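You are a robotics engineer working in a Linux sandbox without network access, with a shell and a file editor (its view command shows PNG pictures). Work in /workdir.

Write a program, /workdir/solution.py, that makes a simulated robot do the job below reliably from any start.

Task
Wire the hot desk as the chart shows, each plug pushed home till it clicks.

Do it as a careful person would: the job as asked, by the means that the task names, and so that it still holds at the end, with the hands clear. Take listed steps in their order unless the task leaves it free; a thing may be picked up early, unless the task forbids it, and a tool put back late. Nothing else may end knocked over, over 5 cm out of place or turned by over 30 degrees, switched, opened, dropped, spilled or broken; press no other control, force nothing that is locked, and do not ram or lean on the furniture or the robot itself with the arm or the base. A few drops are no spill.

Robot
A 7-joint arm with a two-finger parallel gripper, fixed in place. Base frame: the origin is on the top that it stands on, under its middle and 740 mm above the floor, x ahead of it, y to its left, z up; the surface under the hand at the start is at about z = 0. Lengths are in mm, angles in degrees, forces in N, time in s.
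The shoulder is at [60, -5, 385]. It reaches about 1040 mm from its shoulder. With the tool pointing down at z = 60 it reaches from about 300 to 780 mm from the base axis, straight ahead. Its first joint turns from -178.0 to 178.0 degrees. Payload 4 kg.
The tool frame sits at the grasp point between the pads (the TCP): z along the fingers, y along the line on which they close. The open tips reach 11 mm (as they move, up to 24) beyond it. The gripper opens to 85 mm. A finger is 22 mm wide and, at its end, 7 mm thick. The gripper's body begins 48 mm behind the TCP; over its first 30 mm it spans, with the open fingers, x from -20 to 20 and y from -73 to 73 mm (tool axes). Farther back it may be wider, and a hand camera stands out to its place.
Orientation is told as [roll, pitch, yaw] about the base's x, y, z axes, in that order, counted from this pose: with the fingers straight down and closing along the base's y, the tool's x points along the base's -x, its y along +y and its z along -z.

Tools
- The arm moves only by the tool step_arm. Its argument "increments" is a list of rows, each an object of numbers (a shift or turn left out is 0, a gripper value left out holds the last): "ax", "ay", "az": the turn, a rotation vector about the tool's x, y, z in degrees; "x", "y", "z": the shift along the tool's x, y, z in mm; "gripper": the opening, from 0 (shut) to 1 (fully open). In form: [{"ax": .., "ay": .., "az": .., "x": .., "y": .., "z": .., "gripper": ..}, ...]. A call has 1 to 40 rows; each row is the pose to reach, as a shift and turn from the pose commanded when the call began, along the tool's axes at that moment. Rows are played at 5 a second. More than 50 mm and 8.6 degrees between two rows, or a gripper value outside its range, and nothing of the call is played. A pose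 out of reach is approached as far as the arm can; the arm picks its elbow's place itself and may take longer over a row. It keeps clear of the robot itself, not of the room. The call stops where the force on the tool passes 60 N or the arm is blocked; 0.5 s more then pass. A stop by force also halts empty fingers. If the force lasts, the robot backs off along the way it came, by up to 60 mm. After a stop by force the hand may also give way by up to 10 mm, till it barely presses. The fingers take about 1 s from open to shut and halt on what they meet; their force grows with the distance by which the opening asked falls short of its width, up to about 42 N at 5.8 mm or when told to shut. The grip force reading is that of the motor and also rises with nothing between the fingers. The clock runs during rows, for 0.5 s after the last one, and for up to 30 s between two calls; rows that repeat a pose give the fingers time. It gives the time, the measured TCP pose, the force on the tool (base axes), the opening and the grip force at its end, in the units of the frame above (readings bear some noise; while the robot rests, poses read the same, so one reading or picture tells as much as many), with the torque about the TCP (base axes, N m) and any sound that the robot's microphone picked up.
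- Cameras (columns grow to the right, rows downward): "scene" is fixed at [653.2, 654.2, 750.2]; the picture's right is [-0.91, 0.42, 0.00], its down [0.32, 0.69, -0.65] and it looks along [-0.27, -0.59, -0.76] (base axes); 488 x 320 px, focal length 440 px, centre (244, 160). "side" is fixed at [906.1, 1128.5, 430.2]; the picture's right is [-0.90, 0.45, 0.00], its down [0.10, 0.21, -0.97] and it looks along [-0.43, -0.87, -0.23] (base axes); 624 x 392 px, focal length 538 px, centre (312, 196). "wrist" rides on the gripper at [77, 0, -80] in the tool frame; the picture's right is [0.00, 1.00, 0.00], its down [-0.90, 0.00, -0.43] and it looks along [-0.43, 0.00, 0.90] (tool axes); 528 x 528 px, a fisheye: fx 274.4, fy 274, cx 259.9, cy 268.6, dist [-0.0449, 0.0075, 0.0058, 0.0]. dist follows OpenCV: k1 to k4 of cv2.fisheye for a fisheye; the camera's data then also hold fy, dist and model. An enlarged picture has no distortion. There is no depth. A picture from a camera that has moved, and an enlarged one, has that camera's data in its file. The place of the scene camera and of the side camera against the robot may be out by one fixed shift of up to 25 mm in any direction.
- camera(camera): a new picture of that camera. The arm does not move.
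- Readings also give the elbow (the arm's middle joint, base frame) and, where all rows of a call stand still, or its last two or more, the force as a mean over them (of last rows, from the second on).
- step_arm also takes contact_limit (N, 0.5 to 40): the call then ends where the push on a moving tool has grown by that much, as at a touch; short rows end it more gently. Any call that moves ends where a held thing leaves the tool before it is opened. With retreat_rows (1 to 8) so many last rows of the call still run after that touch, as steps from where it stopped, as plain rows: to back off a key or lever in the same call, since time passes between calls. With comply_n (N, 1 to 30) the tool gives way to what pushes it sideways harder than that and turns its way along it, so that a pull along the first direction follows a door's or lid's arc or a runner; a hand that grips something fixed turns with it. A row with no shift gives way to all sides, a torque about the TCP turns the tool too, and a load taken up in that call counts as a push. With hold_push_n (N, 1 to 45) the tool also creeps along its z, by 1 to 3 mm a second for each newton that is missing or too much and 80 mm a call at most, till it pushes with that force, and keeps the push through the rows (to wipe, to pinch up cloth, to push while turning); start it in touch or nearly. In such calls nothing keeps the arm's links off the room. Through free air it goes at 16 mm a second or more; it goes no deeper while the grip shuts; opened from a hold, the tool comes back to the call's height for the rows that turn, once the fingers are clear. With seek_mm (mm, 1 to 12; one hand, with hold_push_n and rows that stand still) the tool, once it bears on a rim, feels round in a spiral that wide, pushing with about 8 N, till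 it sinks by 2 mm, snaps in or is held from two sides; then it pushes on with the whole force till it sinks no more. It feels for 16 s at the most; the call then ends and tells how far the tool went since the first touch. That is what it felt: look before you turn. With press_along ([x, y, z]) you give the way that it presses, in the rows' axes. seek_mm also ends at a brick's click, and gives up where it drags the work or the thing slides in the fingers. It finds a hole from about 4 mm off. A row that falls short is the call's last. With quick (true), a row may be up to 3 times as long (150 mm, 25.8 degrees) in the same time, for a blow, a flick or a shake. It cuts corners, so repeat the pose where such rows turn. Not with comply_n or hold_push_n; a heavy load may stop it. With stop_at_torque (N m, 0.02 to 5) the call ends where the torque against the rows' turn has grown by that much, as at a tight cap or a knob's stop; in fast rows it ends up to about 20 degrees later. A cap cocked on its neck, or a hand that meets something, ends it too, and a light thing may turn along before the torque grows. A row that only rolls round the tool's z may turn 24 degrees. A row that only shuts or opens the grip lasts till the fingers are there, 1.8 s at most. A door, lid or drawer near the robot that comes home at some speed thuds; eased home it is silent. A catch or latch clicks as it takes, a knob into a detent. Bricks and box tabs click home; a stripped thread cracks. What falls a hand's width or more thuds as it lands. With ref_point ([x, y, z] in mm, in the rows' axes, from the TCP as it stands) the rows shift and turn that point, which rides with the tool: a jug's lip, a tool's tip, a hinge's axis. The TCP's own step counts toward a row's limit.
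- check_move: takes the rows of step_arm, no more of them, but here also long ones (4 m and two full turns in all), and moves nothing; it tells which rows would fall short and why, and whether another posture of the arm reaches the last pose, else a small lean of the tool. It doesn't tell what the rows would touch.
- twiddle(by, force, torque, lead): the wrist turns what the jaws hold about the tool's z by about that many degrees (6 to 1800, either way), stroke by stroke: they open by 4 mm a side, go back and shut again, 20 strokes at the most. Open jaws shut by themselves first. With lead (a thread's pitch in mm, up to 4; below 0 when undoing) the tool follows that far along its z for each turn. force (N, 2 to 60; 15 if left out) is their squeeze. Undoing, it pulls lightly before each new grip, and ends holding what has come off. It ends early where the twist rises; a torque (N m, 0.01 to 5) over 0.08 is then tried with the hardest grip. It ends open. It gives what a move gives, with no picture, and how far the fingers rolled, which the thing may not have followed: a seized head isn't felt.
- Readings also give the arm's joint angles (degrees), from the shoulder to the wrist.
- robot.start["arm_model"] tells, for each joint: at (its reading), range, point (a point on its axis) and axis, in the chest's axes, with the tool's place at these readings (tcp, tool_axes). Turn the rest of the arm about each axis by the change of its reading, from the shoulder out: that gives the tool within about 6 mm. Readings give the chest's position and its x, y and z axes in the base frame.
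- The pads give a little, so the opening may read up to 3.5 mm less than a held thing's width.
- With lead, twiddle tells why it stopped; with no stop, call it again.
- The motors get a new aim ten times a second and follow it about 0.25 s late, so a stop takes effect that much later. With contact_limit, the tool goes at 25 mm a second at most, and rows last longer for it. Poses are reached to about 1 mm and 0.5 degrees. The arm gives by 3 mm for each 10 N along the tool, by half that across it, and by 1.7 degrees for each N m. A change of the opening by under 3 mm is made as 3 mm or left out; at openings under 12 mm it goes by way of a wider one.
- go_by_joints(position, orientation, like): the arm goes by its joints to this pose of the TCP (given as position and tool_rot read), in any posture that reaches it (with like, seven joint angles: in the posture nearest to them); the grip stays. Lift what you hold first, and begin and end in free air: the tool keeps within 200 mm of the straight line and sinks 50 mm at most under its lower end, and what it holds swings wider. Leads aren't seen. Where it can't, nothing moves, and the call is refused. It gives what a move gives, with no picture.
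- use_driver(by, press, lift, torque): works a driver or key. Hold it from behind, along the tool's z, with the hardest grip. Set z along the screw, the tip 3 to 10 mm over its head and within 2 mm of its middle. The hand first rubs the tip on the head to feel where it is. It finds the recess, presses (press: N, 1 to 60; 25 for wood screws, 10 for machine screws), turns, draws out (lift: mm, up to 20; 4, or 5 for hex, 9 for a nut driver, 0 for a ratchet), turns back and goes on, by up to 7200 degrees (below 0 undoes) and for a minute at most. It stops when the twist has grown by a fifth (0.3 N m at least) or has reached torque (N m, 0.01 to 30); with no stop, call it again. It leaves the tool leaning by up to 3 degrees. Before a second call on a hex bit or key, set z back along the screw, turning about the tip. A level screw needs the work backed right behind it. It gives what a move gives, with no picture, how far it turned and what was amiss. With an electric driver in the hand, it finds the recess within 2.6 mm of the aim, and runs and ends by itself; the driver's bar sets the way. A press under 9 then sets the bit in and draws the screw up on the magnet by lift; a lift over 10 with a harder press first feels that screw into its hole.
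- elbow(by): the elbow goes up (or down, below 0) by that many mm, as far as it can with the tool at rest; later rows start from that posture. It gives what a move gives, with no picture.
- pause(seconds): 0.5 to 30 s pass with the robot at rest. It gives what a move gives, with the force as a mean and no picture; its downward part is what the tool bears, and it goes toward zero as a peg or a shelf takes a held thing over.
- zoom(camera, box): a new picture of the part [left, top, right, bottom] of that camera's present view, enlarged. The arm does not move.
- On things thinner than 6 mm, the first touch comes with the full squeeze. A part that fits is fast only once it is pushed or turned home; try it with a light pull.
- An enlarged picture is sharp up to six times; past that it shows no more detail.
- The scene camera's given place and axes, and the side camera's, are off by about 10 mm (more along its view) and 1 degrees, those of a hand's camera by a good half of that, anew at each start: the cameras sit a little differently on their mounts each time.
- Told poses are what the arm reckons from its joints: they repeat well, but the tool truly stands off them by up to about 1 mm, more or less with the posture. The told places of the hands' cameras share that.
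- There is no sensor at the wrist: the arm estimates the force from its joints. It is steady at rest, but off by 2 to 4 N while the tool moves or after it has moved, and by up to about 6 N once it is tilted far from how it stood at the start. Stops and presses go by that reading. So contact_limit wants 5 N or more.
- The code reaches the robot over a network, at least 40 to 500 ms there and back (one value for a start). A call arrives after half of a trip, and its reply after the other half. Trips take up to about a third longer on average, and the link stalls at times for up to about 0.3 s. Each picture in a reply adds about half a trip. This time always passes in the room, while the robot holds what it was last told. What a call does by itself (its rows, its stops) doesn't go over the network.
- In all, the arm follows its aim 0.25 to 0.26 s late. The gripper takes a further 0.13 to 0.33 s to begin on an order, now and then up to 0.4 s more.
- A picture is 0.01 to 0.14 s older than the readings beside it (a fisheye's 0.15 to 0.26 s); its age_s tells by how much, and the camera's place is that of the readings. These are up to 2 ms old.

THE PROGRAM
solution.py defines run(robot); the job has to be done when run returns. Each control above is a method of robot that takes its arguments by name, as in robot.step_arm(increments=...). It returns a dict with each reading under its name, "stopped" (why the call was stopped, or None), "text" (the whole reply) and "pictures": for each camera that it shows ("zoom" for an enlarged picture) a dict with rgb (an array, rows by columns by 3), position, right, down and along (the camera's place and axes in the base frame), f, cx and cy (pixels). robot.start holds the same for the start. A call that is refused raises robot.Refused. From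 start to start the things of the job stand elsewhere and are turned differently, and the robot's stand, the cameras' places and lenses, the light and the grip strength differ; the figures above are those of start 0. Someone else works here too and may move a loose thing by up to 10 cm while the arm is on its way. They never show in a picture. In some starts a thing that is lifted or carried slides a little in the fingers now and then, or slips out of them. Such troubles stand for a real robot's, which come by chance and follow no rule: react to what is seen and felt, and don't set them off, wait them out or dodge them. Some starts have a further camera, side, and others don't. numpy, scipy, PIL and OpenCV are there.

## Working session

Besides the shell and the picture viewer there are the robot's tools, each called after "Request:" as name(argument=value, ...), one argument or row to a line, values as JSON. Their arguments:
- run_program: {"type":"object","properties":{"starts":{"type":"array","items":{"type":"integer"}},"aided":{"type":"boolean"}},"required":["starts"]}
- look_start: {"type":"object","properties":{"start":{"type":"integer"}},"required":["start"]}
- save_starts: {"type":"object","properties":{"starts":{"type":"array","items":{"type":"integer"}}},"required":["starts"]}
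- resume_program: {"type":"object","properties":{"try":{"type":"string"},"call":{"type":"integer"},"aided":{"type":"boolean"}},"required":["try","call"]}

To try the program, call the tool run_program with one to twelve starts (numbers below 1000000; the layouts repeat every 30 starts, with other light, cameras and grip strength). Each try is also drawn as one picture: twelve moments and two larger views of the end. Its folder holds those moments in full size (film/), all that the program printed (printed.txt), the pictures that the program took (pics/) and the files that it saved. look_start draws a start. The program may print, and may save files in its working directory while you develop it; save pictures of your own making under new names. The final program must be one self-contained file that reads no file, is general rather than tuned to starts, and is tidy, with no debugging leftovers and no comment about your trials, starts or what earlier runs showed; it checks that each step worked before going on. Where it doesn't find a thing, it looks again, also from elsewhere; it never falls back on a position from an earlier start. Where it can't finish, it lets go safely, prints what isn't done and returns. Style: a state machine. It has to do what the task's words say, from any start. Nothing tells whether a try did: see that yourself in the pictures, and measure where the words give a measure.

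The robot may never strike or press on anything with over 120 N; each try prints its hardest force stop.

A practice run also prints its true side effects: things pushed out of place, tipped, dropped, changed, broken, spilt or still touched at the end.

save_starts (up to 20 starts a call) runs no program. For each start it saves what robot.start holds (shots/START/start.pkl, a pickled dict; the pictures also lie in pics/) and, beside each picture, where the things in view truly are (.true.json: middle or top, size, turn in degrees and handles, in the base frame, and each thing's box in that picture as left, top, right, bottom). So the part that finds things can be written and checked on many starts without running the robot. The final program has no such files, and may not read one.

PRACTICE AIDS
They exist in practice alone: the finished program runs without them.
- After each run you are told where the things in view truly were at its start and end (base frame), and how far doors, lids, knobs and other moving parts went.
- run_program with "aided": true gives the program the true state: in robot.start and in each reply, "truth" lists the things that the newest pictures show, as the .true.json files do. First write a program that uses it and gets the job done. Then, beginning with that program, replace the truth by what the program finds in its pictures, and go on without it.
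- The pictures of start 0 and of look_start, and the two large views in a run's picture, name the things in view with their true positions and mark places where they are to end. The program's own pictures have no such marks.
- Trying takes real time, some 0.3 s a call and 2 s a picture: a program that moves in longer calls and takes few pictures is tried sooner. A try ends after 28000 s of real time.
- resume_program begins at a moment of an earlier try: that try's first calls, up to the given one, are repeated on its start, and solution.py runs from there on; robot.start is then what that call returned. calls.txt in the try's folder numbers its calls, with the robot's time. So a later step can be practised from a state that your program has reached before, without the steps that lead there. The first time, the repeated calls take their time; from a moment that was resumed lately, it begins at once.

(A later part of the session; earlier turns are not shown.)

```bash
cd /workdir && cat src/g_job.py
```

```text
# ------------------------------------------------------------------ the state machine

MOST_SETBACKS = 30
MOST_PICKS = 70
PATIENCE = 6       # how many picks a lead gets for one click before it is laid out anew
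HANGING = 440.0    # from this height a lead hangs clear of the desk


class Job:
    """Each state is a method that does one step, checks it and returns the next state."""

    def __init__(self, robot):
        self.arm = Arm(robot)
        self.room = self.arm.room
        self.row = self.desk = None
        self.setbacks = 0
        self.picks = dict.fromkeys(CHART, 0)   # for each lead, since its last click
        self.pressed = set()     # the sockets whose plugs were given a second push
        self.heeded = 0          # how many of the sounds heard have been dealt with
        self.taken = 0           # how many had been heard when the plug in hand was taken
        self.plug = None         # the plug being worked on
        self.planners = ()       # the kinds of plan that may be made for it
        self.plan = None
        self.views = []          # the close pictures of it
        self.hold = None         # its pose in the tool's frame while it is held
        self.end = None          # where it is being carried

    def run(self):
        state = self.find_devices
        while state and self.setbacks < MOST_SETBACKS + 5:
            snapshot(self, state)  # DEV
            try:
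                state = state()
            except (Setback, self.arm.robot.Refused, ValueError) as trouble:
                print(f"{state.__name__}: {trouble}")
                trace(trouble)  # DEV
                self.setbacks += 1
                state = self.recover
        if state:
            self.arm.fingers(30)
        missing = [f"{colour} lead at {socket}" for colour, ends in CHART.items()
                   for socket in ends if self.desk is None or socket not in self.desk.home]
        print("Not done: " + ", ".join(missing) if missing else "All plugs are home.")

    # ---- finding the sockets

    def find_devices(self):
        """Look down on the desk from several places until the row of sockets shows."""
        arm, views, score = self.arm, [], 0
        arm.move(shifted(arm.pose, max(0, 400 - arm.pose[2, 3]) * UP), mm=40, opening=30)
        for direction, top in ((22, 22), (40, 130), (0, 270), (-25, 0), (65, 65)):
            target = 540 * level(direction)
            if arm.try_aim(target, [UP, UP - 0.2 * level(direction)], 520, 20,
                           top + np.arange(-30, 31, 15)):
                views += [arm.zoom(target + side * arm.pose[:3, 1], 270) for side in (-170, 170)]
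                score, self.row = find_row(views)
                log('row', score, self.row[:3, 3], bearing(self.row[:3, 0]), arm.joints)  # DEV
                if score > 0.8 and not self.setbacks:
                    break
        if score < 0.55:
            raise Setback("the sockets are not in sight")
        self.room.furnish(self.row)
        return self.measure_sockets

    def measure_sockets(self):
        """Sight the sockets from many sides, which also calibrates the camera's mount."""
        arm, sightings = self.arm, []
        looks = [(150, (0, -0.25, 1), 90), (380, (0, -0.6, 1), 90), (380, (-0.3, -0.1, 1), 0),
                 (150, (0.2, -0.2, 1), 180), (280, (0, -0.3, 1), 270), (80, (0, -0.6, 1), 45),
                 (420, (0.2, -0.3, 1), 180), (300, (0, -0.9, 1), 270)]
        for look, (along, outward, top) in enumerate(looks):
            row = self.row
            headings = bearing(row[:3, 0]) + top + np.arange(-30, 31, 15)
            if not arm.try_aim(place_in(row, (along, 0, 35)), [row[:3, :3] @ outward], 320, 14,
                               headings):
                continue
            for middle, radius in ((82, 110), (325, 105), (490, 60)):
                if abs(middle - along) < 220:
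                    view = arm.zoom(place_in(row, (middle, 0, 35)), radius)
                    sightings += sight_sockets(view, row, look, 21)
            if len(sightings) > 3:
                arm.drift, arm.mount_error, self.row, misses = adjust(sightings, row)
                sightings = [s for s, miss in zip(sightings, misses) if miss < 1.5]
        log('drift', arm.drift, 'looks', len({s[1] for s in sightings}), 'n', len(sightings), len({s[0] for s in sightings}), 'miss', round(np.median(misses), 2), round(max(misses), 2), 'row', self.row[:3, 3], round(bearing(self.row[:3, 0]), 2))  # DEV
        if len({s[0] for s in sightings}) < len(PORTS) - 2 or len({s[1] for s in sightings}) < 4:
            raise Setback("the sockets do not show well enough")
        self.room.furnish(self.row)
        self.desk = Desk(self.room, self.row)
        return self.survey

    # ---- choosing a plug

    def plan_view(self, view, plane, xs, ys):
        """Likeness maps of a lattice of points before the stand, less what hand and devices hide."""
        points = lattice(plane, xs, ys)
        valid = clear_of_hand(view, points) & ~self.room.hidden(view.eye, plane, xs, ys)
        valid &= points[..., 0] > 100
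        if valid.mean() < 0.02:
            return dict.fromkeys(CHART, np.zeros(valid.shape, np.float32))
        return likeness_maps(view.colours(points), 1 / (xs[1] - xs[0]), valid)

    def spot_on_desk(self, view):
        """The plugs that seem to lie on the desk in a picture, each with a score."""
        desk, plane, xs, ys = self.desk, self.row @ pose((0, 0, 9)), DESK_ALONG, DESK_ACROSS
        maps, spots = self.plan_view(view, plane, xs, ys), []
        for colour in CHART:
            desk.maps[colour] = np.maximum(desk.maps[colour], maps[colour])
            for score, x, y, heading in spot_plugs(maps[colour], kind_of(colour)):
                T = plane @ pose((xs[x], ys[y], 0), turn([0, 0, heading]))
                plug = Plug(colour, T, clutter=clutter_round(maps, colour, x, y, heading))
                spots.append((score - 0.08 * desk.tries_at(T), plug))
        return spots

    def survey(self):
        """Find the plugs that lie on the desk, from more places if some do not show."""
        arm, desk, row = self.arm, self.desk, self.row
        if len(desk.home) == 2 * len(CHART) or arm.heard("pop", self.heeded):
            return self.verify
        desk.maps, desk.loose = dict.fromkeys(CHART, 0), []
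        lengthwise = bearing(desk.front) + np.array([0, 20, -20, 180, 160, 200])
        outwards = [UP + k * row[:3, 0] for k in (0, -0.2, 0.2, -0.4)]
        spots, looks = [], 0
        for above, targets, radius in ((290, (70, 290, 510), 200), (520, (520,), 260),
                                       (80, (80,), 260), (300, (300,), 260)):
            if not arm.try_aim(place_in(row, (above, -180, 0)), outwards, 480, 22,
                               lengthwise if len(targets) > 1 else range(0, 360, 20)):
                continue
            looks += 1
            for along in targets:
                spots += self.spot_on_desk(arm.zoom(place_in(row, (along, -180, 0)), radius))
            if desk.sort_out(spots) > 0.78:
                break
        for plug in desk.loose: log('  spot', plug.colour, desk.in_row(plug.pose)[:2, 3].round(), round(bearing(desk.in_row(plug.pose)[:3, 0])), round(float(plug.clutter), 2))  # DEV
        if not looks:
            raise Setback("the desk cannot be looked at")
        for colour in CHART:
            if desk.missing(colour) and all(plug.colour != colour for plug in desk.loose):
                log('  astray', colour)  # DEV
                self.picks[colour] += PATIENCE if looks > 1 else 2
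        return self.choose

    def begin(self, plug, *planners):
        """Take up a plug if the first of the planners finds a way."""
        self.plug, self.planners, self.plan = plug, planners, planners[0](plug)
        if not self.plan: log('  no plan', planners[0].__name__, plug.colour, self.desk.in_row(plug.pose)[:2, 3].round(), round(bearing(self.desk.in_row(plug.pose)[:3, 0])))  # DEV
        return self.plan is not None

    def begin_hoist(self, colour):
        return any(self.begin(plug, self.desk.hoist_plan) for plug in self.desk.handles(colour))

    def choose(self):
        """Pick the plug to deal with next, and the way to deal with it."""
        desk = self.desk
        if len(desk.tries) >= MOST_PICKS:
            return self.finish
        for colour in filter(desk.open_sockets, CHART):
            if any(self.begin(plug, desk.aside_plan) for plug in desk.blockers(colour)):
                return self.inspect
            if self.picks[colour] >= PATIENCE and self.begin_hoist(colour):
                return self.inspect
        options = [(desk.difficulty(plug) + 0.9 * detour, detour, plug)
                   for plug in [*desk.standing.values(), *desk.loose] if desk.goals(plug)
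                   for detour in (False, True)]
        for _, detour, plug in sorted(options, key=lambda option: option[0]):
            self.plug = plug
            if desk.tries_at(plug.pose) % 3 == 2 and desk.drag_way(plug):
                return self.drag
            if not detour:
                if self.begin(plug, desk.direct_plan, desk.detour_plan):
                    return self.inspect
            elif self.begin(plug, desk.detour_plan):
                self.planners = (desk.direct_plan, desk.detour_plan)
                return self.inspect
            elif desk.drag_way(plug):
                return self.drag
            elif self.begin_hoist(plug.colour):
                return self.inspect
        raise Setback("no plug can be taken to its socket")

    def count_try(self):
        self.desk.tries.append(self.plug.pose[:3, 3])
        self.picks[self.plug.colour] += 1

    def drag(self):
        """Press the shut fingers on a plug that they cannot get round, and draw it into the open."""
        arm = self.arm
        way, tool, pull = self.desk.drag_way(self.plug)
        self.count_try()
        arm.fingers(0)
        arm.travel(way[:1])
        arm.follow(way)
        arm.settle(shifted(tool, 20 * UP))
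        arm.move(shifted(tool, -4 * UP), mm=1.5, contact_limit=5)
        log('  drag touch', self.plug.colour, tip_height(arm.pose), arm.force)  # DEV
        arm.play(between(arm.pose, shifted(arm.pose, pull), 4, 1), hold_push_n=6,
                 press_along=(-arm.pose[2, :3]).tolist())
        log('  dragged', tip_height(arm.pose), arm.force, arm.stopped)  # DEV
        arm.move(shifted(arm.pose, 40 * UP), contact_limit=15)
        arm.fingers(30)
        return self.survey

    # ---- taking a plug

    def inspect_standing(self):
        arm, desk, plug = self.arm, self.desk, self.plug
        mouth = desk.sockets[plug.socket]
        slants = np.roll((0, -0.5, 0.5, -1), 1 - desk.tries_at(plug.pose))
        arm.aim(plug.pose[:3, 3], [desk.front + UP + k * self.row[:3, 0] for k in slants], 230, 10,
                near=self.plan.postures[0])
        self.views = [arm.zoom(plug.pose[:3, 3], 40)]
        found, share = fit_standing(self.views, plug.colour, plug.pose, mouth, (0, 9, -9, 18, -18))
        if share > 0.5:
            plug.pose = found
        elif self.shows_empty(self.views[0], plug.socket) or desk.tries_at(plug.pose) > 3:
            desk.empty(plug.socket)
        return share

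    def inspect_lying(self):
        arm, plug, near = self.arm, self.plug, self.plan.postures[0]
        ahead = plug.pose[:3, 0]
        arm.aim(plug.pose[:3, 3], [UP - k * ahead for k in (0.15, 0.4, -0.2, 0.7)], 250, 10,
                near=near)
        view = arm.zoom(plug.pose[:3, 3], 55)
        plane, span = pose((*plug.pose[:2, 3], 9)), np.arange(-75.0, 76)
        spots = spot_plugs(self.plan_view(view, plane, span, span)[plug.colour], plug.kind)
        if not spots:
            raise Setback(f"the {plug.colour} plug is no longer there")
        _, x, y, heading = min(spots, key=lambda spot: np.hypot(span[spot[1]], span[spot[2]]))
        plug.pose = plane @ pose((span[x], span[y], -2), turn([0, 0, heading]))
        ahead, side = plug.pose[:3, :2].T
        side = side if side @ self.desk.front > 0 else -side
        arm.aim(plug.pose[:3, 3], [UP + j * side - k * ahead for k in (0.15, 0.6)
                                   for j in (0.55, -0.55)], 250, 10, near=near)
        self.views = [view, arm.zoom(plug.pose[:3, 3], 40)]
        plug.pose, share = fit_lying(self.views, plug.colour, plug.pose)
        plane = frame((*plug.pose[:2, 3], 5), plug.pose[:3, 0] * (1, 1, 0), UP)
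        plug.space = free_widths(self.plan_view(view, plane, SPAN, SPAN), plug.kind)
        return share

    def inspect_cord(self):
        arm, plug = self.arm, self.plug
        arm.aim(plug.pose[:3, 3], [UP + k * plug.pose[:3, 0] for k in (0, 0.3, -0.3, 0.6, -0.6)],
                250, 10, near=self.plan.postures[0])
        plane, span = pose(plug.pose[:3, 3]), np.arange(-45.0, 46)
        maps = self.plan_view(arm.zoom(plane[:3, 3], 60), plane, span, span)
        score, x, y, heading = min(spot_cord(maps[plug.colour]), default=(0, 0, 0, 0),
                                   key=lambda spot: np.hypot(span[spot[1]], span[spot[2]]))
        plug.pose = plane @ pose((span[x], span[y], 0), turn([0, 0, heading]))
        return score

    def inspect(self):
        """Measure the plug from near by, and see how much room the fingers have."""
        plug = self.plug
        self.count_try()
        share = (self.inspect_cord() if plug.kind is CORD else
                 self.inspect_standing() if plug.socket else self.inspect_lying())
        log('  inspect', plug.colour, plug.socket or '', round(share, 2), self.desk.in_row(plug.pose)[:3, 3], round(bearing(self.desk.in_row(plug.pose)[:3, 0])), np.degrees(np.arcsin(plug.pose[2, :2])), np.round(plug.space, 1).tolist())  # DEV
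        dump('inspect', self.views, plug.colour, plug.pose)  # DEV
        if share <= 0.5:
            raise Setback(f"the {plug.colour} plug does not show clearly")
        self.plan = next(filter(None, (planner(plug) for planner in self.planners)), None)
        if self.plan is None:
            if self.desk.drag_way(plug):
                return self.drag
            raise Setback(f"the {plug.colour} plug cannot be taken as it lies")
        log('  plan', self.plan.goal[1:] if self.plan.goal else 'HOIST', self.row[:3, :3].T @ self.plan.grasp.tool[:3, 2])  # DEV
        return self.take

    def last_look(self):
        """Where the plug is, as seen with the fingers just before it."""
        arm, plug = self.arm, self.plug
        arm.rest()
        view = arm.zoom(plug.pose[:3, 3], 35)
        if plug.socket:
            found, share = fit_plug(self.views + [view], plug.colour, plug.pose,
                                    (2, 1, 1, 3, 5, 5), mouth=self.desk.sockets[plug.socket])
        else:
            narrow = upright_face(plug.pose)[1]
            spread = (3, 0.1, 3, 0.3, 3, 0.1) if narrow else (3, 3, 0.1, 0.3, 0.1, 3)
            found, share = fit_plug([view], plug.colour, plug.pose, spread)
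< truncated lines 281-304 >
...arm.opening < np.hypot(*plug.kind.body[1:]) + 1:
            log('  opening', arm.opening)  # DEV
            raise Setback(f"the fingers did not close on the {plug.colour} plug alone")
        hold, self.taken = held_pose(plug.pose, arm.pose), len(arm.sounds)
        if (plug.socket and self.plan.goal and self.plan.goal.socket == plug.socket
                and self.desk.rise(plug.pose, plug.socket) < plug.kind.nose[0] - 4):
            self.hold, self.end = hold, plug.pose
            self.pressed.add(plug.socket)
            return self.push_home
        if not arm.move(plug.lifted(arm.pose), contact_limit=25):
            if arm.opening > plug.kind.body[2] - 3 and "left the tool" not in str(arm.stopped):
                arm.move(tool, contact_limit=10)
            raise Setback(f"the {plug.colour} plug does not come up")
        self.hold = hold
        self.desk.empty(plug.socket)
        if self.plan.goal is None:
            return self.hoist
        self.check_hold()
        return self.carry

    def holding(self):
        return self.hold is not None and self.arm.opening > self.plug.kind.body[2] - 3

    def check_hold(self):
        """See that the plug is still in the fingers, and allow for any slide or roll."""
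        arm, colour = self.arm, self.plug.colour
        arm.rest()
        if not self.holding():
            raise Setback(f"the {colour} plug has slipped out")
        view = arm.zoom(place_in(arm.pose @ self.hold, (4, 0, 0)), 36)
        slid, roll, share = fit_held(view, colour, self.hold, arm.opening)
        log('  hold', round(arm.opening, 1), round(share, 2), round(slid, 1), round(roll), true_hold(arm.pose @ self.hold, colour))  # DEV
        dump('hold', [view], colour, view.hand @ self.hold @ pose((slid, 0, 0), turn([roll, 0, 0])))  # DEV
        self.hold = self.hold @ pose((slid * (abs(slid) > 1.2), 0, 0),
                                     turn([roll * (abs(roll) > 3), 0, 0]))
        if self.plan.goal.socket and (share < 0.4 or abs(slid) > 7):
            raise Setback(f"the {colour} plug has shifted far in the fingers")
        return roll

    def plan_carry(self, goal):
        """The postures that take the held plug to above a goal, or None."""
        arm = self.arm
        way = self.desk.carry_plan(self.plug, self.hold, goal, [arm.pose], arm.joints)
        if way:
            self.plan, self.end = self.plan._replace(goal=goal), way[0]
        return way and way[3]

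    def carry(self):
        """Take the plug to above its goal."""
        others = self.desk.goals(self.plug) if self.plan.goal.socket else []
        for goal in [self.plan.goal, *others]:
            way = self.plan_carry(goal)
            if way is not None:
                self.arm.follow(way)
                return self.insert if goal.socket else self.lay_down
        raise Setback(f"no free way for the {self.plug.colour} plug")

    # ---- putting a plug down

    def hoist(self):
        """Lift the held plug until its lead hangs free, and lay the lead out on the open desk."""
        arm, desk, plug = self.arm, self.desk, self.plug
        self.picks[plug.colour] = 0
        x, y, _ = desk.in_row(arm.pose)[:3, 3]
        arm.hover(place_in(self.row, (np.clip(x, 80, 520), np.clip(y, -200, -110), HANGING)))
        for socket in CHART[plug.colour]:
            desk.standing.pop(socket, None)
        for goal in desk.lane_ends(plug.colour):
            for end in desk.ends(goal, plug.kind, self.hold):
                tool = end @ inverse(self.hold)
                descent = chain([shifted(tool, 130 * UP), shifted(tool, 50 * UP), tool])
                joints = joint_path(descent, self.room)[1]
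                if joints is not None and self.room.hand_clearance(descent, 30.0, False).min() > 5:
                    behind = end[:3, 3] - 280 * goal.poses[0][:3, 0]
                    arm.hover(np.array([*behind[:2], HANGING]), joints[0])
                    arm.travel(joints[:1])
                    arm.follow(joints[:-2])
                    self.plan, self.end = self.plan._replace(goal=goal), end
                    return self.lay_down
        raise Setback(f"no place to lay the {plug.colour} lead")

    def put_back(self):
        """Find a place on the desk for the held plug."""
        arm, desk = self.arm, self.desk
        arm.move(shifted(arm.pose, max(0, 90 - tip_height(arm.pose)) * UP), contact_limit=25)
        held = Plug(self.plug.colour, arm.pose @ self.hold)
        for goal in [*desk.better_places(held), *desk.places(held, range(0, 360, 45))[:60]]:
            if self.plan_carry(goal) is not None:
                return self.carry
        self.plan = self.plan._replace(goal=desk.lane_ends(held.colour)[0])
        return self.hoist

    def lay_down(self):
        """Lower the held plug until it rests, to take it anew."""
        self.arm.move(shifted(self.end, -2 * UP) @ inverse(self.hold), contact_limit=8)
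        return self.release

    def withdraw(self):
        """Draw the open fingers back from their work, then away from the sockets and up."""
        arm, start = self.arm, self.arm.pose
        outs = (110, 50, 0) if self.desk.in_row(start)[1, 3] > -25 else (0,)
        least = min(self.room.hand_clearance(start, arm.opening) - 1, 2)
        for out, (back, up) in product(outs, ((50, 0), (25, 25), (0, 40))):
            clear = backed(start, back, up)
            for T in ways_out(shifted(clear, out * self.desk.front), CORD_HEIGHT):
                poses = chain([start, clear, T])
                if self.room.hand_clearance(poses, arm.opening).min() <= least:
                    continue
                joints = joint_path(poses, self.room, arm.joints)[1]
                if joints is not None:
                    arm.move(clear, contact_limit=12)
                    if gap(arm.pose, clear)[0] > 4: log('  withdraw off', (arm.pose - clear)[:3, 3], arm.stopped, arm.force)  # DEV
                    if arm.stopped: log('  withdraw stopped', arm.stopped, arm.force)  # DEV
                    if not arm.stopped:
                        arm.follow(joints[len(chain([start, clear])):])
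                    return
        log('  retreat')  # DEV
        arm.retreat()

    def release(self):
        """Let go and get clear."""
        if self.plan.goal.socket: log('  eased', self.arm.force, round(self.depth(), 1))  # DEV
        self.arm.fingers(self.arm.opening + RELEASE)
        if self.plan.goal.socket: log('  eased, open', self.arm.force, round(self.depth(), 1))  # DEV
        self.hold = None
        self.withdraw()
        self.desk.loose = []
        return self.choose if self.desk.standing else self.survey

    # ---- plugging in

    def depth(self):
        """How deep the held plug's tip is in its socket, by the arm's readings."""
        rise = self.desk.rise(self.arm.pose @ self.hold, self.plan.goal.socket)
        return self.plug.kind.nose[0] - rise

    def press(self, T, force, **options):
        """Go to a pose while pushing straight down."""
        self.arm.play(between(self.arm.pose, T, 20, 4) + [T] * 7, hold_push_n=force,
                      press_along=(-self.arm.pose[2, :3]).tolist(), **options)

    def is_in(self):
        """Whether the nose is in the hole: it lies deep, or it sinks under a firmer push."""
        depth = self.depth()
        if depth > 0.33 * self.plug.kind.nose[0]:
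            return True
        self.press(self.arm.pose, 15)
        log('  firm', round(self.depth(), 1))  # DEV
        return self.depth() > max(depth + 1.2, 2.0)

    def insert(self):
        """Lower the plug with a light push, and feel round if its nose lands on the rim."""
        arm, plug, (_, socket, final) = self.arm, self.plug, self.plan.goal
        for aside in (0, 3, -3):
            start = self.end @ pose((0, 0, aside))
            if not arm.move(shifted(start, 12 * UP) @ inverse(self.hold), contact_limit=15):
                raise Setback(f"something is in the way above {socket}")
            if abs(self.check_hold()) > 15:
                return self.carry
            arm.move(start @ inverse(self.hold), contact_limit=8)
            aimed = arm.pose
            self.press(aimed, 9)
            log('  light', socket, round(self.depth(), 1), (inverse(self.end) @ arm.pose @ self.hold)[1:3, 3])  # DEV
            if self.is_in():
                self.press(shifted(arm.pose, (arm.pose - aimed)[:3, 3] * (1, 1, 0)), 9)
                return self.push_home if final else self.park
            self.press(arm.pose, 9, seek_mm=5)
            log('  seek', round(self.depth(), 1), (inverse(self.end) @ arm.pose @ self.hold)[1:3, 3], str(arm.stopped)[17:170])  # DEV
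            wandered = (arm.pose - aimed)[:3, 3] * (1, 1, 0)
            if np.linalg.norm(wandered) > 5:
                self.press(shifted(arm.pose, -wandered), 9)
                log('  back', round(self.depth(), 1), (inverse(self.end) @ arm.pose @ self.hold)[1:3, 3])  # DEV
            if self.is_in():
                return self.push_home if final else self.park
            arm.move(shifted(arm.pose, 8 * UP), contact_limit=30)
        raise Setback(f"the {plug.colour} plug does not find {socket}")

    def park(self):
        """Leave the plug standing in the socket, short of its latch, to take it with another grip."""
        arm, socket = self.arm, self.plan.goal.socket
        for force in (12, 14):
            if self.depth() < 0.6 * self.plug.kind.nose[0]:
                self.press(arm.pose, force)
        self.press(arm.pose, 5)
        log('  parked', round(self.depth(), 1))  # DEV
        self.desk.standing[socket] = Plug(self.plug.colour, arm.pose @ self.hold, socket)
        return self.release

    def stays_home(self):
        """Follow a click through, then ease off step by step; tells whether the plug stays down."""
        depth, heard = self.depth(), len(self.arm.sounds)
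        if depth < self.plug.kind.nose[0] - 0.5:
            self.press(self.arm.pose, 26)
            log('  follow', round(depth, 1), round(self.depth(), 1))  # DEV
        for force in (20, 12, 6):
            self.press(self.arm.pose, force)
        return self.depth() > depth - 4 and not self.arm.heard("pop", heard)

    def push_home(self):
        """Push the plug straight in until it clicks; if it sticks, rock it to and fro."""
        arm, plug, socket = self.arm, self.plug, self.plan.goal.socket
        pivot = pose(self.desk.sockets[socket], arm.pose[:3, :3])
        from_pivot = inverse(pivot) @ arm.pose
        for force, angle in [(16, 0), (22, 0), (25, 0), (25, 3), (25, -3), (25, 6), (25, -6),
                             (31, 0), (31, 3), (31, -3)]:
            T = pivot @ pose(axes=turn([0, angle, 0])) @ from_pivot
            T[2, 3] = arm.pose[2, 3]
            if angle and self.room.hand_clearance(T, arm.opening) < -2:
                continue
            self.press(T, force)
            if force > 16: log('  push', socket, force, angle, round(self.depth(), 1), arm.sounds[self.taken:], (inverse(self.end) @ arm.pose @ self.hold)[1:3, 3])  # DEV
            clicked_before = plug.socket == socket and force > 22
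            if arm.heard("snap", self.taken) or clicked_before and self.depth() > plug.kind.nose[0]:
                if self.stays_home():
                    self.desk.fill(socket, plug.colour, self.end)
                    self.picks[plug.colour] = 0
                    return self.release
                log('  came out', self.depth(), arm.force)  # DEV
                self.taken = len(arm.sounds)
            if not self.holding() or self.depth() > plug.kind.nose[0] + 4:
                break
        raise Setback(f"the {plug.colour} plug does not click into {socket}")

    # ---- checking the work

    def shows_empty(self, view, socket):
        near = pose(self.desk.sockets[socket], self.row[:3, :3])
        return find_socket(view, socket, near, 4) is not None

    def is_home(self, T, socket):
        return self.desk.rise(T, socket) < (2.2 if socket in self.pressed else 1.2)

    def look_at(self, plug):
        """Where a plug that has clicked in stands now, or None if it has left its socket."""
        arm, desk = self.arm, self.desk
        mouth, fits = desk.sockets[plug.socket], []
        for slant in (None, 0, -0.5, 0.5):
            if slant is not None and not arm.try_aim(
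                    mouth, [desk.front + k * UP + slant * self.row[:3, 0] for k in (0.8, 1.3, 2)],
                    270, 10):
                continue
            camera = arm.pose @ arm.mount
            ray = unit(mouth - camera[:3, 3])
            if ray @ camera[:3, 2] < 0.85 or ray[2] < -0.92 or ray @ desk.front > -0.3:
                continue
            view = arm.zoom(plug.pose[:3, 3], 38)
            if self.shows_empty(view, plug.socket):
                return None
            T, share = fit_standing([view], plug.colour, plug.pose, mouth, (0,))
            log('  seen', plug.socket, slant, round(share, 2), round(desk.rise(T, plug.socket), 1))  # DEV
            dump('seen', [view], plug.colour, T)  # DEV
            if share > 0.55 and self.is_home(T, plug.socket):
                return T
            fits.append((T, share))
        T, share = best_fit(fits, 0) if fits else (plug.pose, 1)
        return T if share > 0.55 else plug.pose if share > 0.25 else None

    def verify(self):
        """See that the plugs are still home, and take up again any that is not."""
        desk = self.desk
        self.heeded = len(self.arm.sounds)
        for socket, plug in sorted(desk.home.items(), key=lambda item: PORTS[item[0]].along):
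            T = self.look_at(plug)
            if T is None or not self.is_home(T, socket):
                print(f"The {plug.colour} plug has come loose from {socket}.")
                desk.empty(socket)
                if T is not None:
                    desk.standing[socket] = Plug(plug.colour, T, socket)
        if len(desk.home) < 2 * len(CHART) or self.arm.heard("pop", self.heeded):
            return self.survey
        return self.finish

    def finish(self):
        """Leave the hand open and high over the front of the desk."""
        if self.desk:
            self.arm.hover(place_in(self.row, (280, -200, 350)))
        return None

    def recover(self):
        """After a setback: put down what is held, get the hand clear and look again."""
        arm = self.arm
        if self.holding():
            if self.plan.goal is None or self.plan.goal.socket:
                return self.put_back
            if self.desk.in_row(arm.pose)[1, 3] < -50:
                arm.move(shifted(arm.pose, (20 - tip_height(arm.pose)) * UP), contact_limit=8)
        self.hold = None
        arm.fingers(max(arm.opening, 30))
        if self.desk and arm.is_low():
            self.withdraw()
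        if self.setbacks >= MOST_SETBACKS:
            return self.finish
        return self.survey if self.desk else self.find_devices


def run(robot):
    Job(robot).run()
```

```bash
cd /workdir && cat src/f_desk.py
```

```text
# ------------------------------------------------------------------ what is known about the desk

# The part of the desk where leads are looked for, in the row's frame.
DESK_ALONG, DESK_ACROSS = np.arange(-150.0, 780), np.arange(-470.0, -26)
LANES = (-110, -150, -190, -240)   # where leads may be laid down


class Plug:
    """A plug that lies on the desk or is in a socket."""

    def __init__(self, colour, T, socket=None, clutter=0.0, kind=None):
        self.colour, self.kind, self.pose = colour, kind or kind_of(colour), T
        self.socket, self.clutter = socket, clutter
        self.space = ((20.0, 20.0), (20.0, 20.0))

    def approach(self, tool):
        """Where the fingers stand just before they take the plug."""
        return backed(tool, 45, 0) if self.socket else backed(tool, 20, 25)

    def lifted(self, tool):
        return backed(tool, 0, 45) if self.socket else backed(tool, 8, 32)


class Desk:
    """Where the sockets and the plugs are, and the plans that follow from that."""

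    def __init__(self, room, row):
        self.room, self.row, self.front = room, row, -row[:3, 1]
        self.sockets = {name: place_in(row, (port.along, 0, port.height))
                        for name, port in PORTS.items()}
        self.home = {}           # the plugs that have clicked in, by socket
        self.standing = {}       # the plugs that stand in sockets without being home, by socket
        self.loose = []          # the plugs last seen lying on the desk
        self.maps = None         # the last survey's likeness maps
        self.tries = []          # the places where the hand has gone for a plug
        self.good_places = {}    # whether a plug laid at a place could be taken to its socket

    def in_row(self, T):
        return inverse(self.row) @ T

    def tries_at(self, T):
        return sum(np.linalg.norm(T[:3, 3] - place) < 20 for place in self.tries)

    def clutter_at(self, colour, x, y, heading):
        return clutter_round(self.maps, colour, x - DESK_ALONG[0], y - DESK_ACROSS[0], heading)

    def sort_out(self, spots):
        """Keep the likeliest of the (score, plug) spots as the loose plugs; the lowest score."""
        self.loose, scores = [], []
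        for score, plug in sorted(spots, key=lambda spot: -spot[0]):
            same = [other.pose for other in self.loose if other.colour == plug.colour]
            if (score > 0.5 and len(same) < self.missing(plug.colour)
                    and all(gap(T, plug.pose)[0] > 20 for T in same)):
                self.loose.append(plug)
                scores.append(score)
        return min(scores, default=1) * (len(scores) == sum(map(self.missing, CHART)))

    # ---- the sockets

    def seat(self, socket, depth, roll=0):
        """The pose of a plug whose tip is so deep in a socket."""
        kind = KINDS[PORTS[socket].kind]
        height = kind.body[0] / 2 + kind.nose[0] - depth
        return rolled(frame(self.sockets[socket] + height * UP, -UP, self.front), roll)

    def rise(self, T, socket):
        """How far a plug at this pose is from being fully in."""
        return T[2, 3] - self.sockets[socket][2] - KINDS[PORTS[socket].kind].body[0] / 2

    def fill(self, socket, colour, T):
        seated = shifted(T, -self.rise(T, socket) * UP)
        self.standing.pop(socket, None)
        self.home[socket] = Plug(colour, seated, socket)
        self.room.add(socket, seated, (-14, 13), (-8, 8), (-7, 7))

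    def empty(self, socket):
        self.home.pop(socket, None)
        self.standing.pop(socket, None)
        self.room.remove(socket)

    def open_sockets(self, colour):
        return [socket for socket in CHART[colour] if socket not in self.home]

    def missing(self, colour):
        """How many of a lead's plugs are in no socket."""
        standing = sum(plug.colour == colour for plug in self.standing.values())
        return len(self.open_sockets(colour)) - standing

    def anchor(self, colour):
        """Where the lead is held fast, if one of its plugs is home."""
        filled = [socket for socket in CHART[colour] if socket in self.home]
        return self.sockets[filled[0]] + 40 * UP if filled else None

    def within_reach(self, socket):
        """Whether a plug taken from the desk can go into this socket without a change of grip."""
        return postures(self.seat(socket, 0) @ grip_pose(55, 5), self.room)[1].min() < 0.9

    def awkward_sockets(self, colour):
        """The lead's open sockets that need a change of grip; they are filled first."""
        return [socket for socket in self.open_sockets(colour) if not self.within_reach(socket)]

    def parking_sockets(self, colour):
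        """The free sockets in which a plug of this lead could stand while the grip is changed."""
        kind = PORTS[CHART[colour][0]].kind
        return [s for s, port in PORTS.items() if port.kind == kind and self.within_reach(s)
                and s not in self.home and s not in self.standing]

    def reserved(self, socket, colour):
        """Whether another lead still needs this socket for a change of grip."""
        return any(self.awkward_sockets(other) and self.parking_sockets(other) == [socket]
                   for other in CHART if other != colour)

    # ---- where a plug may go

    def socket_goal(self, socket, final=True):
        rolls = range(0, 360, 30) if PORTS[socket].kind == "barrel" else (0, 180)
        return Goal([self.seat(socket, -HOVER, roll) for roll in rolls], socket, final)

    def goals(self, plug):
        """Where to take a plug, best first: its socket, or one where the grip can be changed."""
        ends, awkward = self.open_sockets(plug.colour), self.awkward_sockets(plug.colour)
        if plug.socket in ends and not awkward:
            ends = [plug.socket]
        elif plug.socket:
            ends = [plug.socket] if plug.socket in awkward else awkward[:1] or ends
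        elif awkward:
            free = sorted(self.parking_sockets(plug.colour),
                          key=lambda s: abs(PORTS[s].along - PORTS[awkward[0]].along))
            return [self.socket_goal(socket, final=False) for socket in free]
        else:
            ends.sort(key=lambda s: -PORTS[s].along * self.in_row(plug.pose)[0, 0])
        return [self.socket_goal(s) for s in ends if not self.reserved(s, plug.colour)
                and (s == plug.socket or s not in self.standing)]

    def place(self, x, y, heading):
        return Goal([self.row @ pose((x, y, 6), turn([0, 0, heading]))], None, False)

    def places(self, plug, headings):
        """Free places on the desk for a plug, with one of these headings; the nearest first.

        If the lead is held fast, its plug stays put only when it points away from that socket.
        """
        now = bearing(self.in_row(plug.pose)[:3, 0])
        anchor = self.anchor(plug.colour)
        spots = [(*spot, 0) for spot in product(range(40, 600, 40), LANES, headings)]
        if anchor is not None:
            foot = place_in(inverse(self.row), anchor)
            spots = [(*(foot + radius * level(way))[:2], way + bend, abs(bend) / 12)
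                     for radius in (230, 260, 290) for way in range(-155, -20, 13)
                     for bend in (0, 25, -25)]
        places = []
        for x, y, heading, strain in spots:
            goal = self.place(x, y, heading)
            distance = gap(goal.poses[0], plug.pose)[0]
            if distance > 35 and -50 < x < 700:
                places.append((distance / 100 + abs(wrap(heading - now)) / 60 + strain
                               + 20 * self.clutter_at(plug.colour, x, y, heading), goal))
        return [goal for _, goal in sorted(places, key=lambda place: place[0])]

    def better_places(self, plug):
        """A few places on the desk from which the plug could be taken to its socket."""
        headings, roll = [], 90 * upright_face(plug.pose)[1]
        for goal in self.places(plug, (0, -30, -60, 180, 210, 240)):
            laid = Plug(plug.colour, resting(rolled(goal.poses[0], roll), plug.kind))
            heading = round(bearing(laid.pose[:3, 0]))
            key = (plug.colour, *self.home, *self.standing, *laid.pose[:2, 3].round(), heading, roll)
            if headings.count(heading) < 2:
                if key not in self.good_places:
                    self.good_places[key] = bool(self.make_plan(laid, self.goals(laid)))
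                if self.good_places[key]:
                    headings.append(heading)
                    yield goal

    def lane_ends(self, colour):
        """Places for a plug that leave room for the whole lead behind it; the freest first."""
        def clutter(end):
            (x, heading), y = end
            return sum(self.clutter_at(colour, x - back * level(heading)[0], y, heading)
                       for back in (0, 340, 370)) + abs(y - LANES[1]) / 4000

        ends = product(((500, 0), (110, 180), (440, 0), (170, 180)), LANES)
        return [self.place(x, y, heading) for (x, heading), y in sorted(ends, key=clutter)]

    def ends(self, goal, kind, hold):
        """The poses of a goal that suit a grip, best first."""
        to_tool = inverse(hold)
        if goal.socket:
            return sorted(goal.poses, key=lambda T: (T @ to_tool)[:3, 0] @ -self.front)[:5]
        upright = max((rolled(goal.poses[0], roll) for roll in range(0, 360, 10)),
                      key=lambda T: place_in(T @ to_tool, (20, 0, -100))[2])
        ends = []
        for dip in (0, 25, 50):
            axes = turn(dip * np.cross(UP, upright[:3, 0])) @ upright[:3, :3]
            T = resting(pose(upright[:3, 3], axes), kind)
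            fingers = place_in(T @ to_tool, hand_balls(kind.body[1] + RELEASE)[:, :3])[:, 2].min()
            ends.append(shifted(T, (3 - min(fingers - 1, 0)) * UP))
        return ends

    # ---- how to take it there

    def grasps(self, plug, any_way):
        """The best few ways to take a plug, each with the tool's poses down from above the cords."""
        def way_in(grasp):
            before = plug.approach(grasp.tool)
            if self.room.hand_clearance([before, grasp.tool], grasp.opening, False).min() > 1.5:
                for entry in ways_out(before, CORD_HEIGHT):
                    poses = chain([entry, before])
                    if (self.room.hand_clearance(poses, grasp.opening).min() > 1.5
                            and joint_path(poses + [grasp.tool], self.room)[1] is not None):
                        return poses
            return None

        grasps = (standing_grasps(plug.pose, plug.kind) if plug.socket
                  else lying_grasps(plug.pose, plug.kind, plug.space, any_way))
        return list(islice(((grasp, way) for grasp in grasps if (way := way_in(grasp))), 14))

    def carry_plan(self, plug, hold, goal, lead_in, joints=None):
        """A way for a held plug to a goal: (its end pose, cost, lead-in, postures), or None."""
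        opening = np.abs(hold[1, :3]) @ plug.kind.body + RELEASE
        for end in self.ends(goal, plug.kind, hold):
            way = plan_carry(self.room, lead_in, hold, opening, end, self.anchor(plug.colour), joints)
            if way:
                return (end, *way)
        return None

    def make_plan(self, plug, goals, any_way=False):
        """Choose a grasp and a goal for a plug: a Plan, or None."""
        grasps = self.grasps(plug, any_way)
        for goal in goals if grasps else ():
            options = []
            for grasp, way_in in grasps:
                lead_in = way_in + chain([grasp.tool, plug.lifted(grasp.tool)])
                way = self.carry_plan(plug, held_pose(plug.pose, grasp.tool), goal, lead_in)
                if way:
                    options.append((way[1], Plan(grasp, way[2][:len(way_in)], goal)))
                if len(options) > (3 if plug.socket else 0):
                    break
            if options:
                return min(options, key=lambda option: option[0])[1]
        return None

    def direct_plan(self, plug):
        return self.make_plan(plug, self.goals(plug))

    def detour_plan(self, plug):
        return self.make_plan(plug, self.better_places(plug), any_way=True)

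    def aside_plan(self, plug):
        return self.make_plan(plug, self.places(plug, (0, 180))[:20])

    def hoist_plan(self, plug):
        for grasp, way_in in self.grasps(plug, any_way=True):
            lead_in = way_in + chain([grasp.tool, plug.lifted(grasp.tool)])
            path = joint_path(lead_in, self.room)[1]
            if path is not None:
                return Plan(grasp, path[:len(way_in)], None)
        return None

    def handles(self, colour):
        """The plugs by which a lead could be hoisted; its cord will do if no socket holds it."""
        plugs = [plug for plug in self.home.values() if plug.colour == colour]
        plugs = plugs or [plug for plug in [*self.standing.values(), *self.loose]
                          if plug.colour == colour]
        if self.missing(colour) == 2:
            plugs += self.cord_stretches(colour)[:6]
        return sorted(plugs, key=lambda plug: self.tries_at(plug.pose) + 2 * (plug.kind is CORD))

    def cord_stretches(self, colour):
        """Stretches of a lead's cord that lie on the desk; those most in the open come first."""
        stretches = []
        for score, column, row, heading in spot_cord(self.maps[colour]):
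            x, y = DESK_ALONG[column], DESK_ACROSS[row]
            score += min(-y, 120) / 200 - 5 * self.clutter_at(colour, x, y, heading)
            T = self.row @ pose((x, y, CORD.body[2] / 2), turn([0, 0, heading]))
            stretches.append((score, Plug(colour, T, kind=CORD)))
        return [plug for _, plug in sorted(stretches, key=lambda stretch: -stretch[0])]

    def blockers(self, colour):
        """The plugs that fill every socket in which this lead could have its grip changed."""
        if (not self.awkward_sockets(colour) or self.parking_sockets(colour)
                or any(plug.kind == kind_of(colour) for plug in self.standing.values())):
            return []
        return [plug for socket, plug in self.home.items()
                if plug.kind == kind_of(colour) and self.within_reach(socket)]

    def difficulty(self, plug):
        """Leads that need a change of grip go first, and a lead that is half in is finished."""
        ends, awkward = self.open_sockets(plug.colour), self.awkward_sockets(plug.colour)
        here = self.in_row(plug.pose)
        score = 6 * plug.clutter + 0.7 * self.tries_at(plug.pose) + 3 * len(ends) - here[1, 3] / 500
        if plug.socket:
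            return score - 12
        if awkward:
            towards = PORTS[awkward[0]].along - np.mean([PORTS[s].along for s in ends])
            score -= 3.0 if here[0, 0] * towards < 0 else 4.0
        return score

    def drag_way(self, plug):
        """How to drag a lying plug: (postures to above it, tool's pose on it, shift), or None.

        It is drawn away from the devices, or rolled off its narrow side, or drawn to the middle.
        """
        here = plug.pose[:3, 3] * (1, 1, 0)
        if self.in_row(plug.pose)[1, 3] > -90:
            pull = 50 * self.front
        elif upright_face(plug.pose)[1]:
            pull = 25 * level(bearing(plug.pose[:3, 0]) + 90 * (-1) ** len(self.tries))
        else:
            pull = 50 * unit(place_in(self.row, (300, -150, 0)) - here)
        leans = [turn(lean * self.row[:3, 0]) @ -UP for lean in (0, 12, 25)]
        leans += [unit(k * unit(here) - UP) for k in (0.5, 0.9)]
        for out, down, heading in product((0, 4, 8), leans, (0, 180, 30, -30, 90, -90)):
            across = np.cross(down, level(bearing(self.front) + heading))
            tool = frame(here + out * self.front + 11 * UP, np.cross(across, down), down)
            tool = backed(tool, FINGER_TIP, 0)
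            poses = chain([shifted(tool, 130 * UP), shifted(tool, 20 * UP)])
            stroke = chain([tool, shifted(tool, pull)])
            if not plug.socket and self.room.hand_clearance(poses + stroke, 0.0).min() > 2:
                path = joint_path(poses + stroke, self.room)[1]
                if path is not None:
                    return path[:len(poses)], tool, pull
        return None
```

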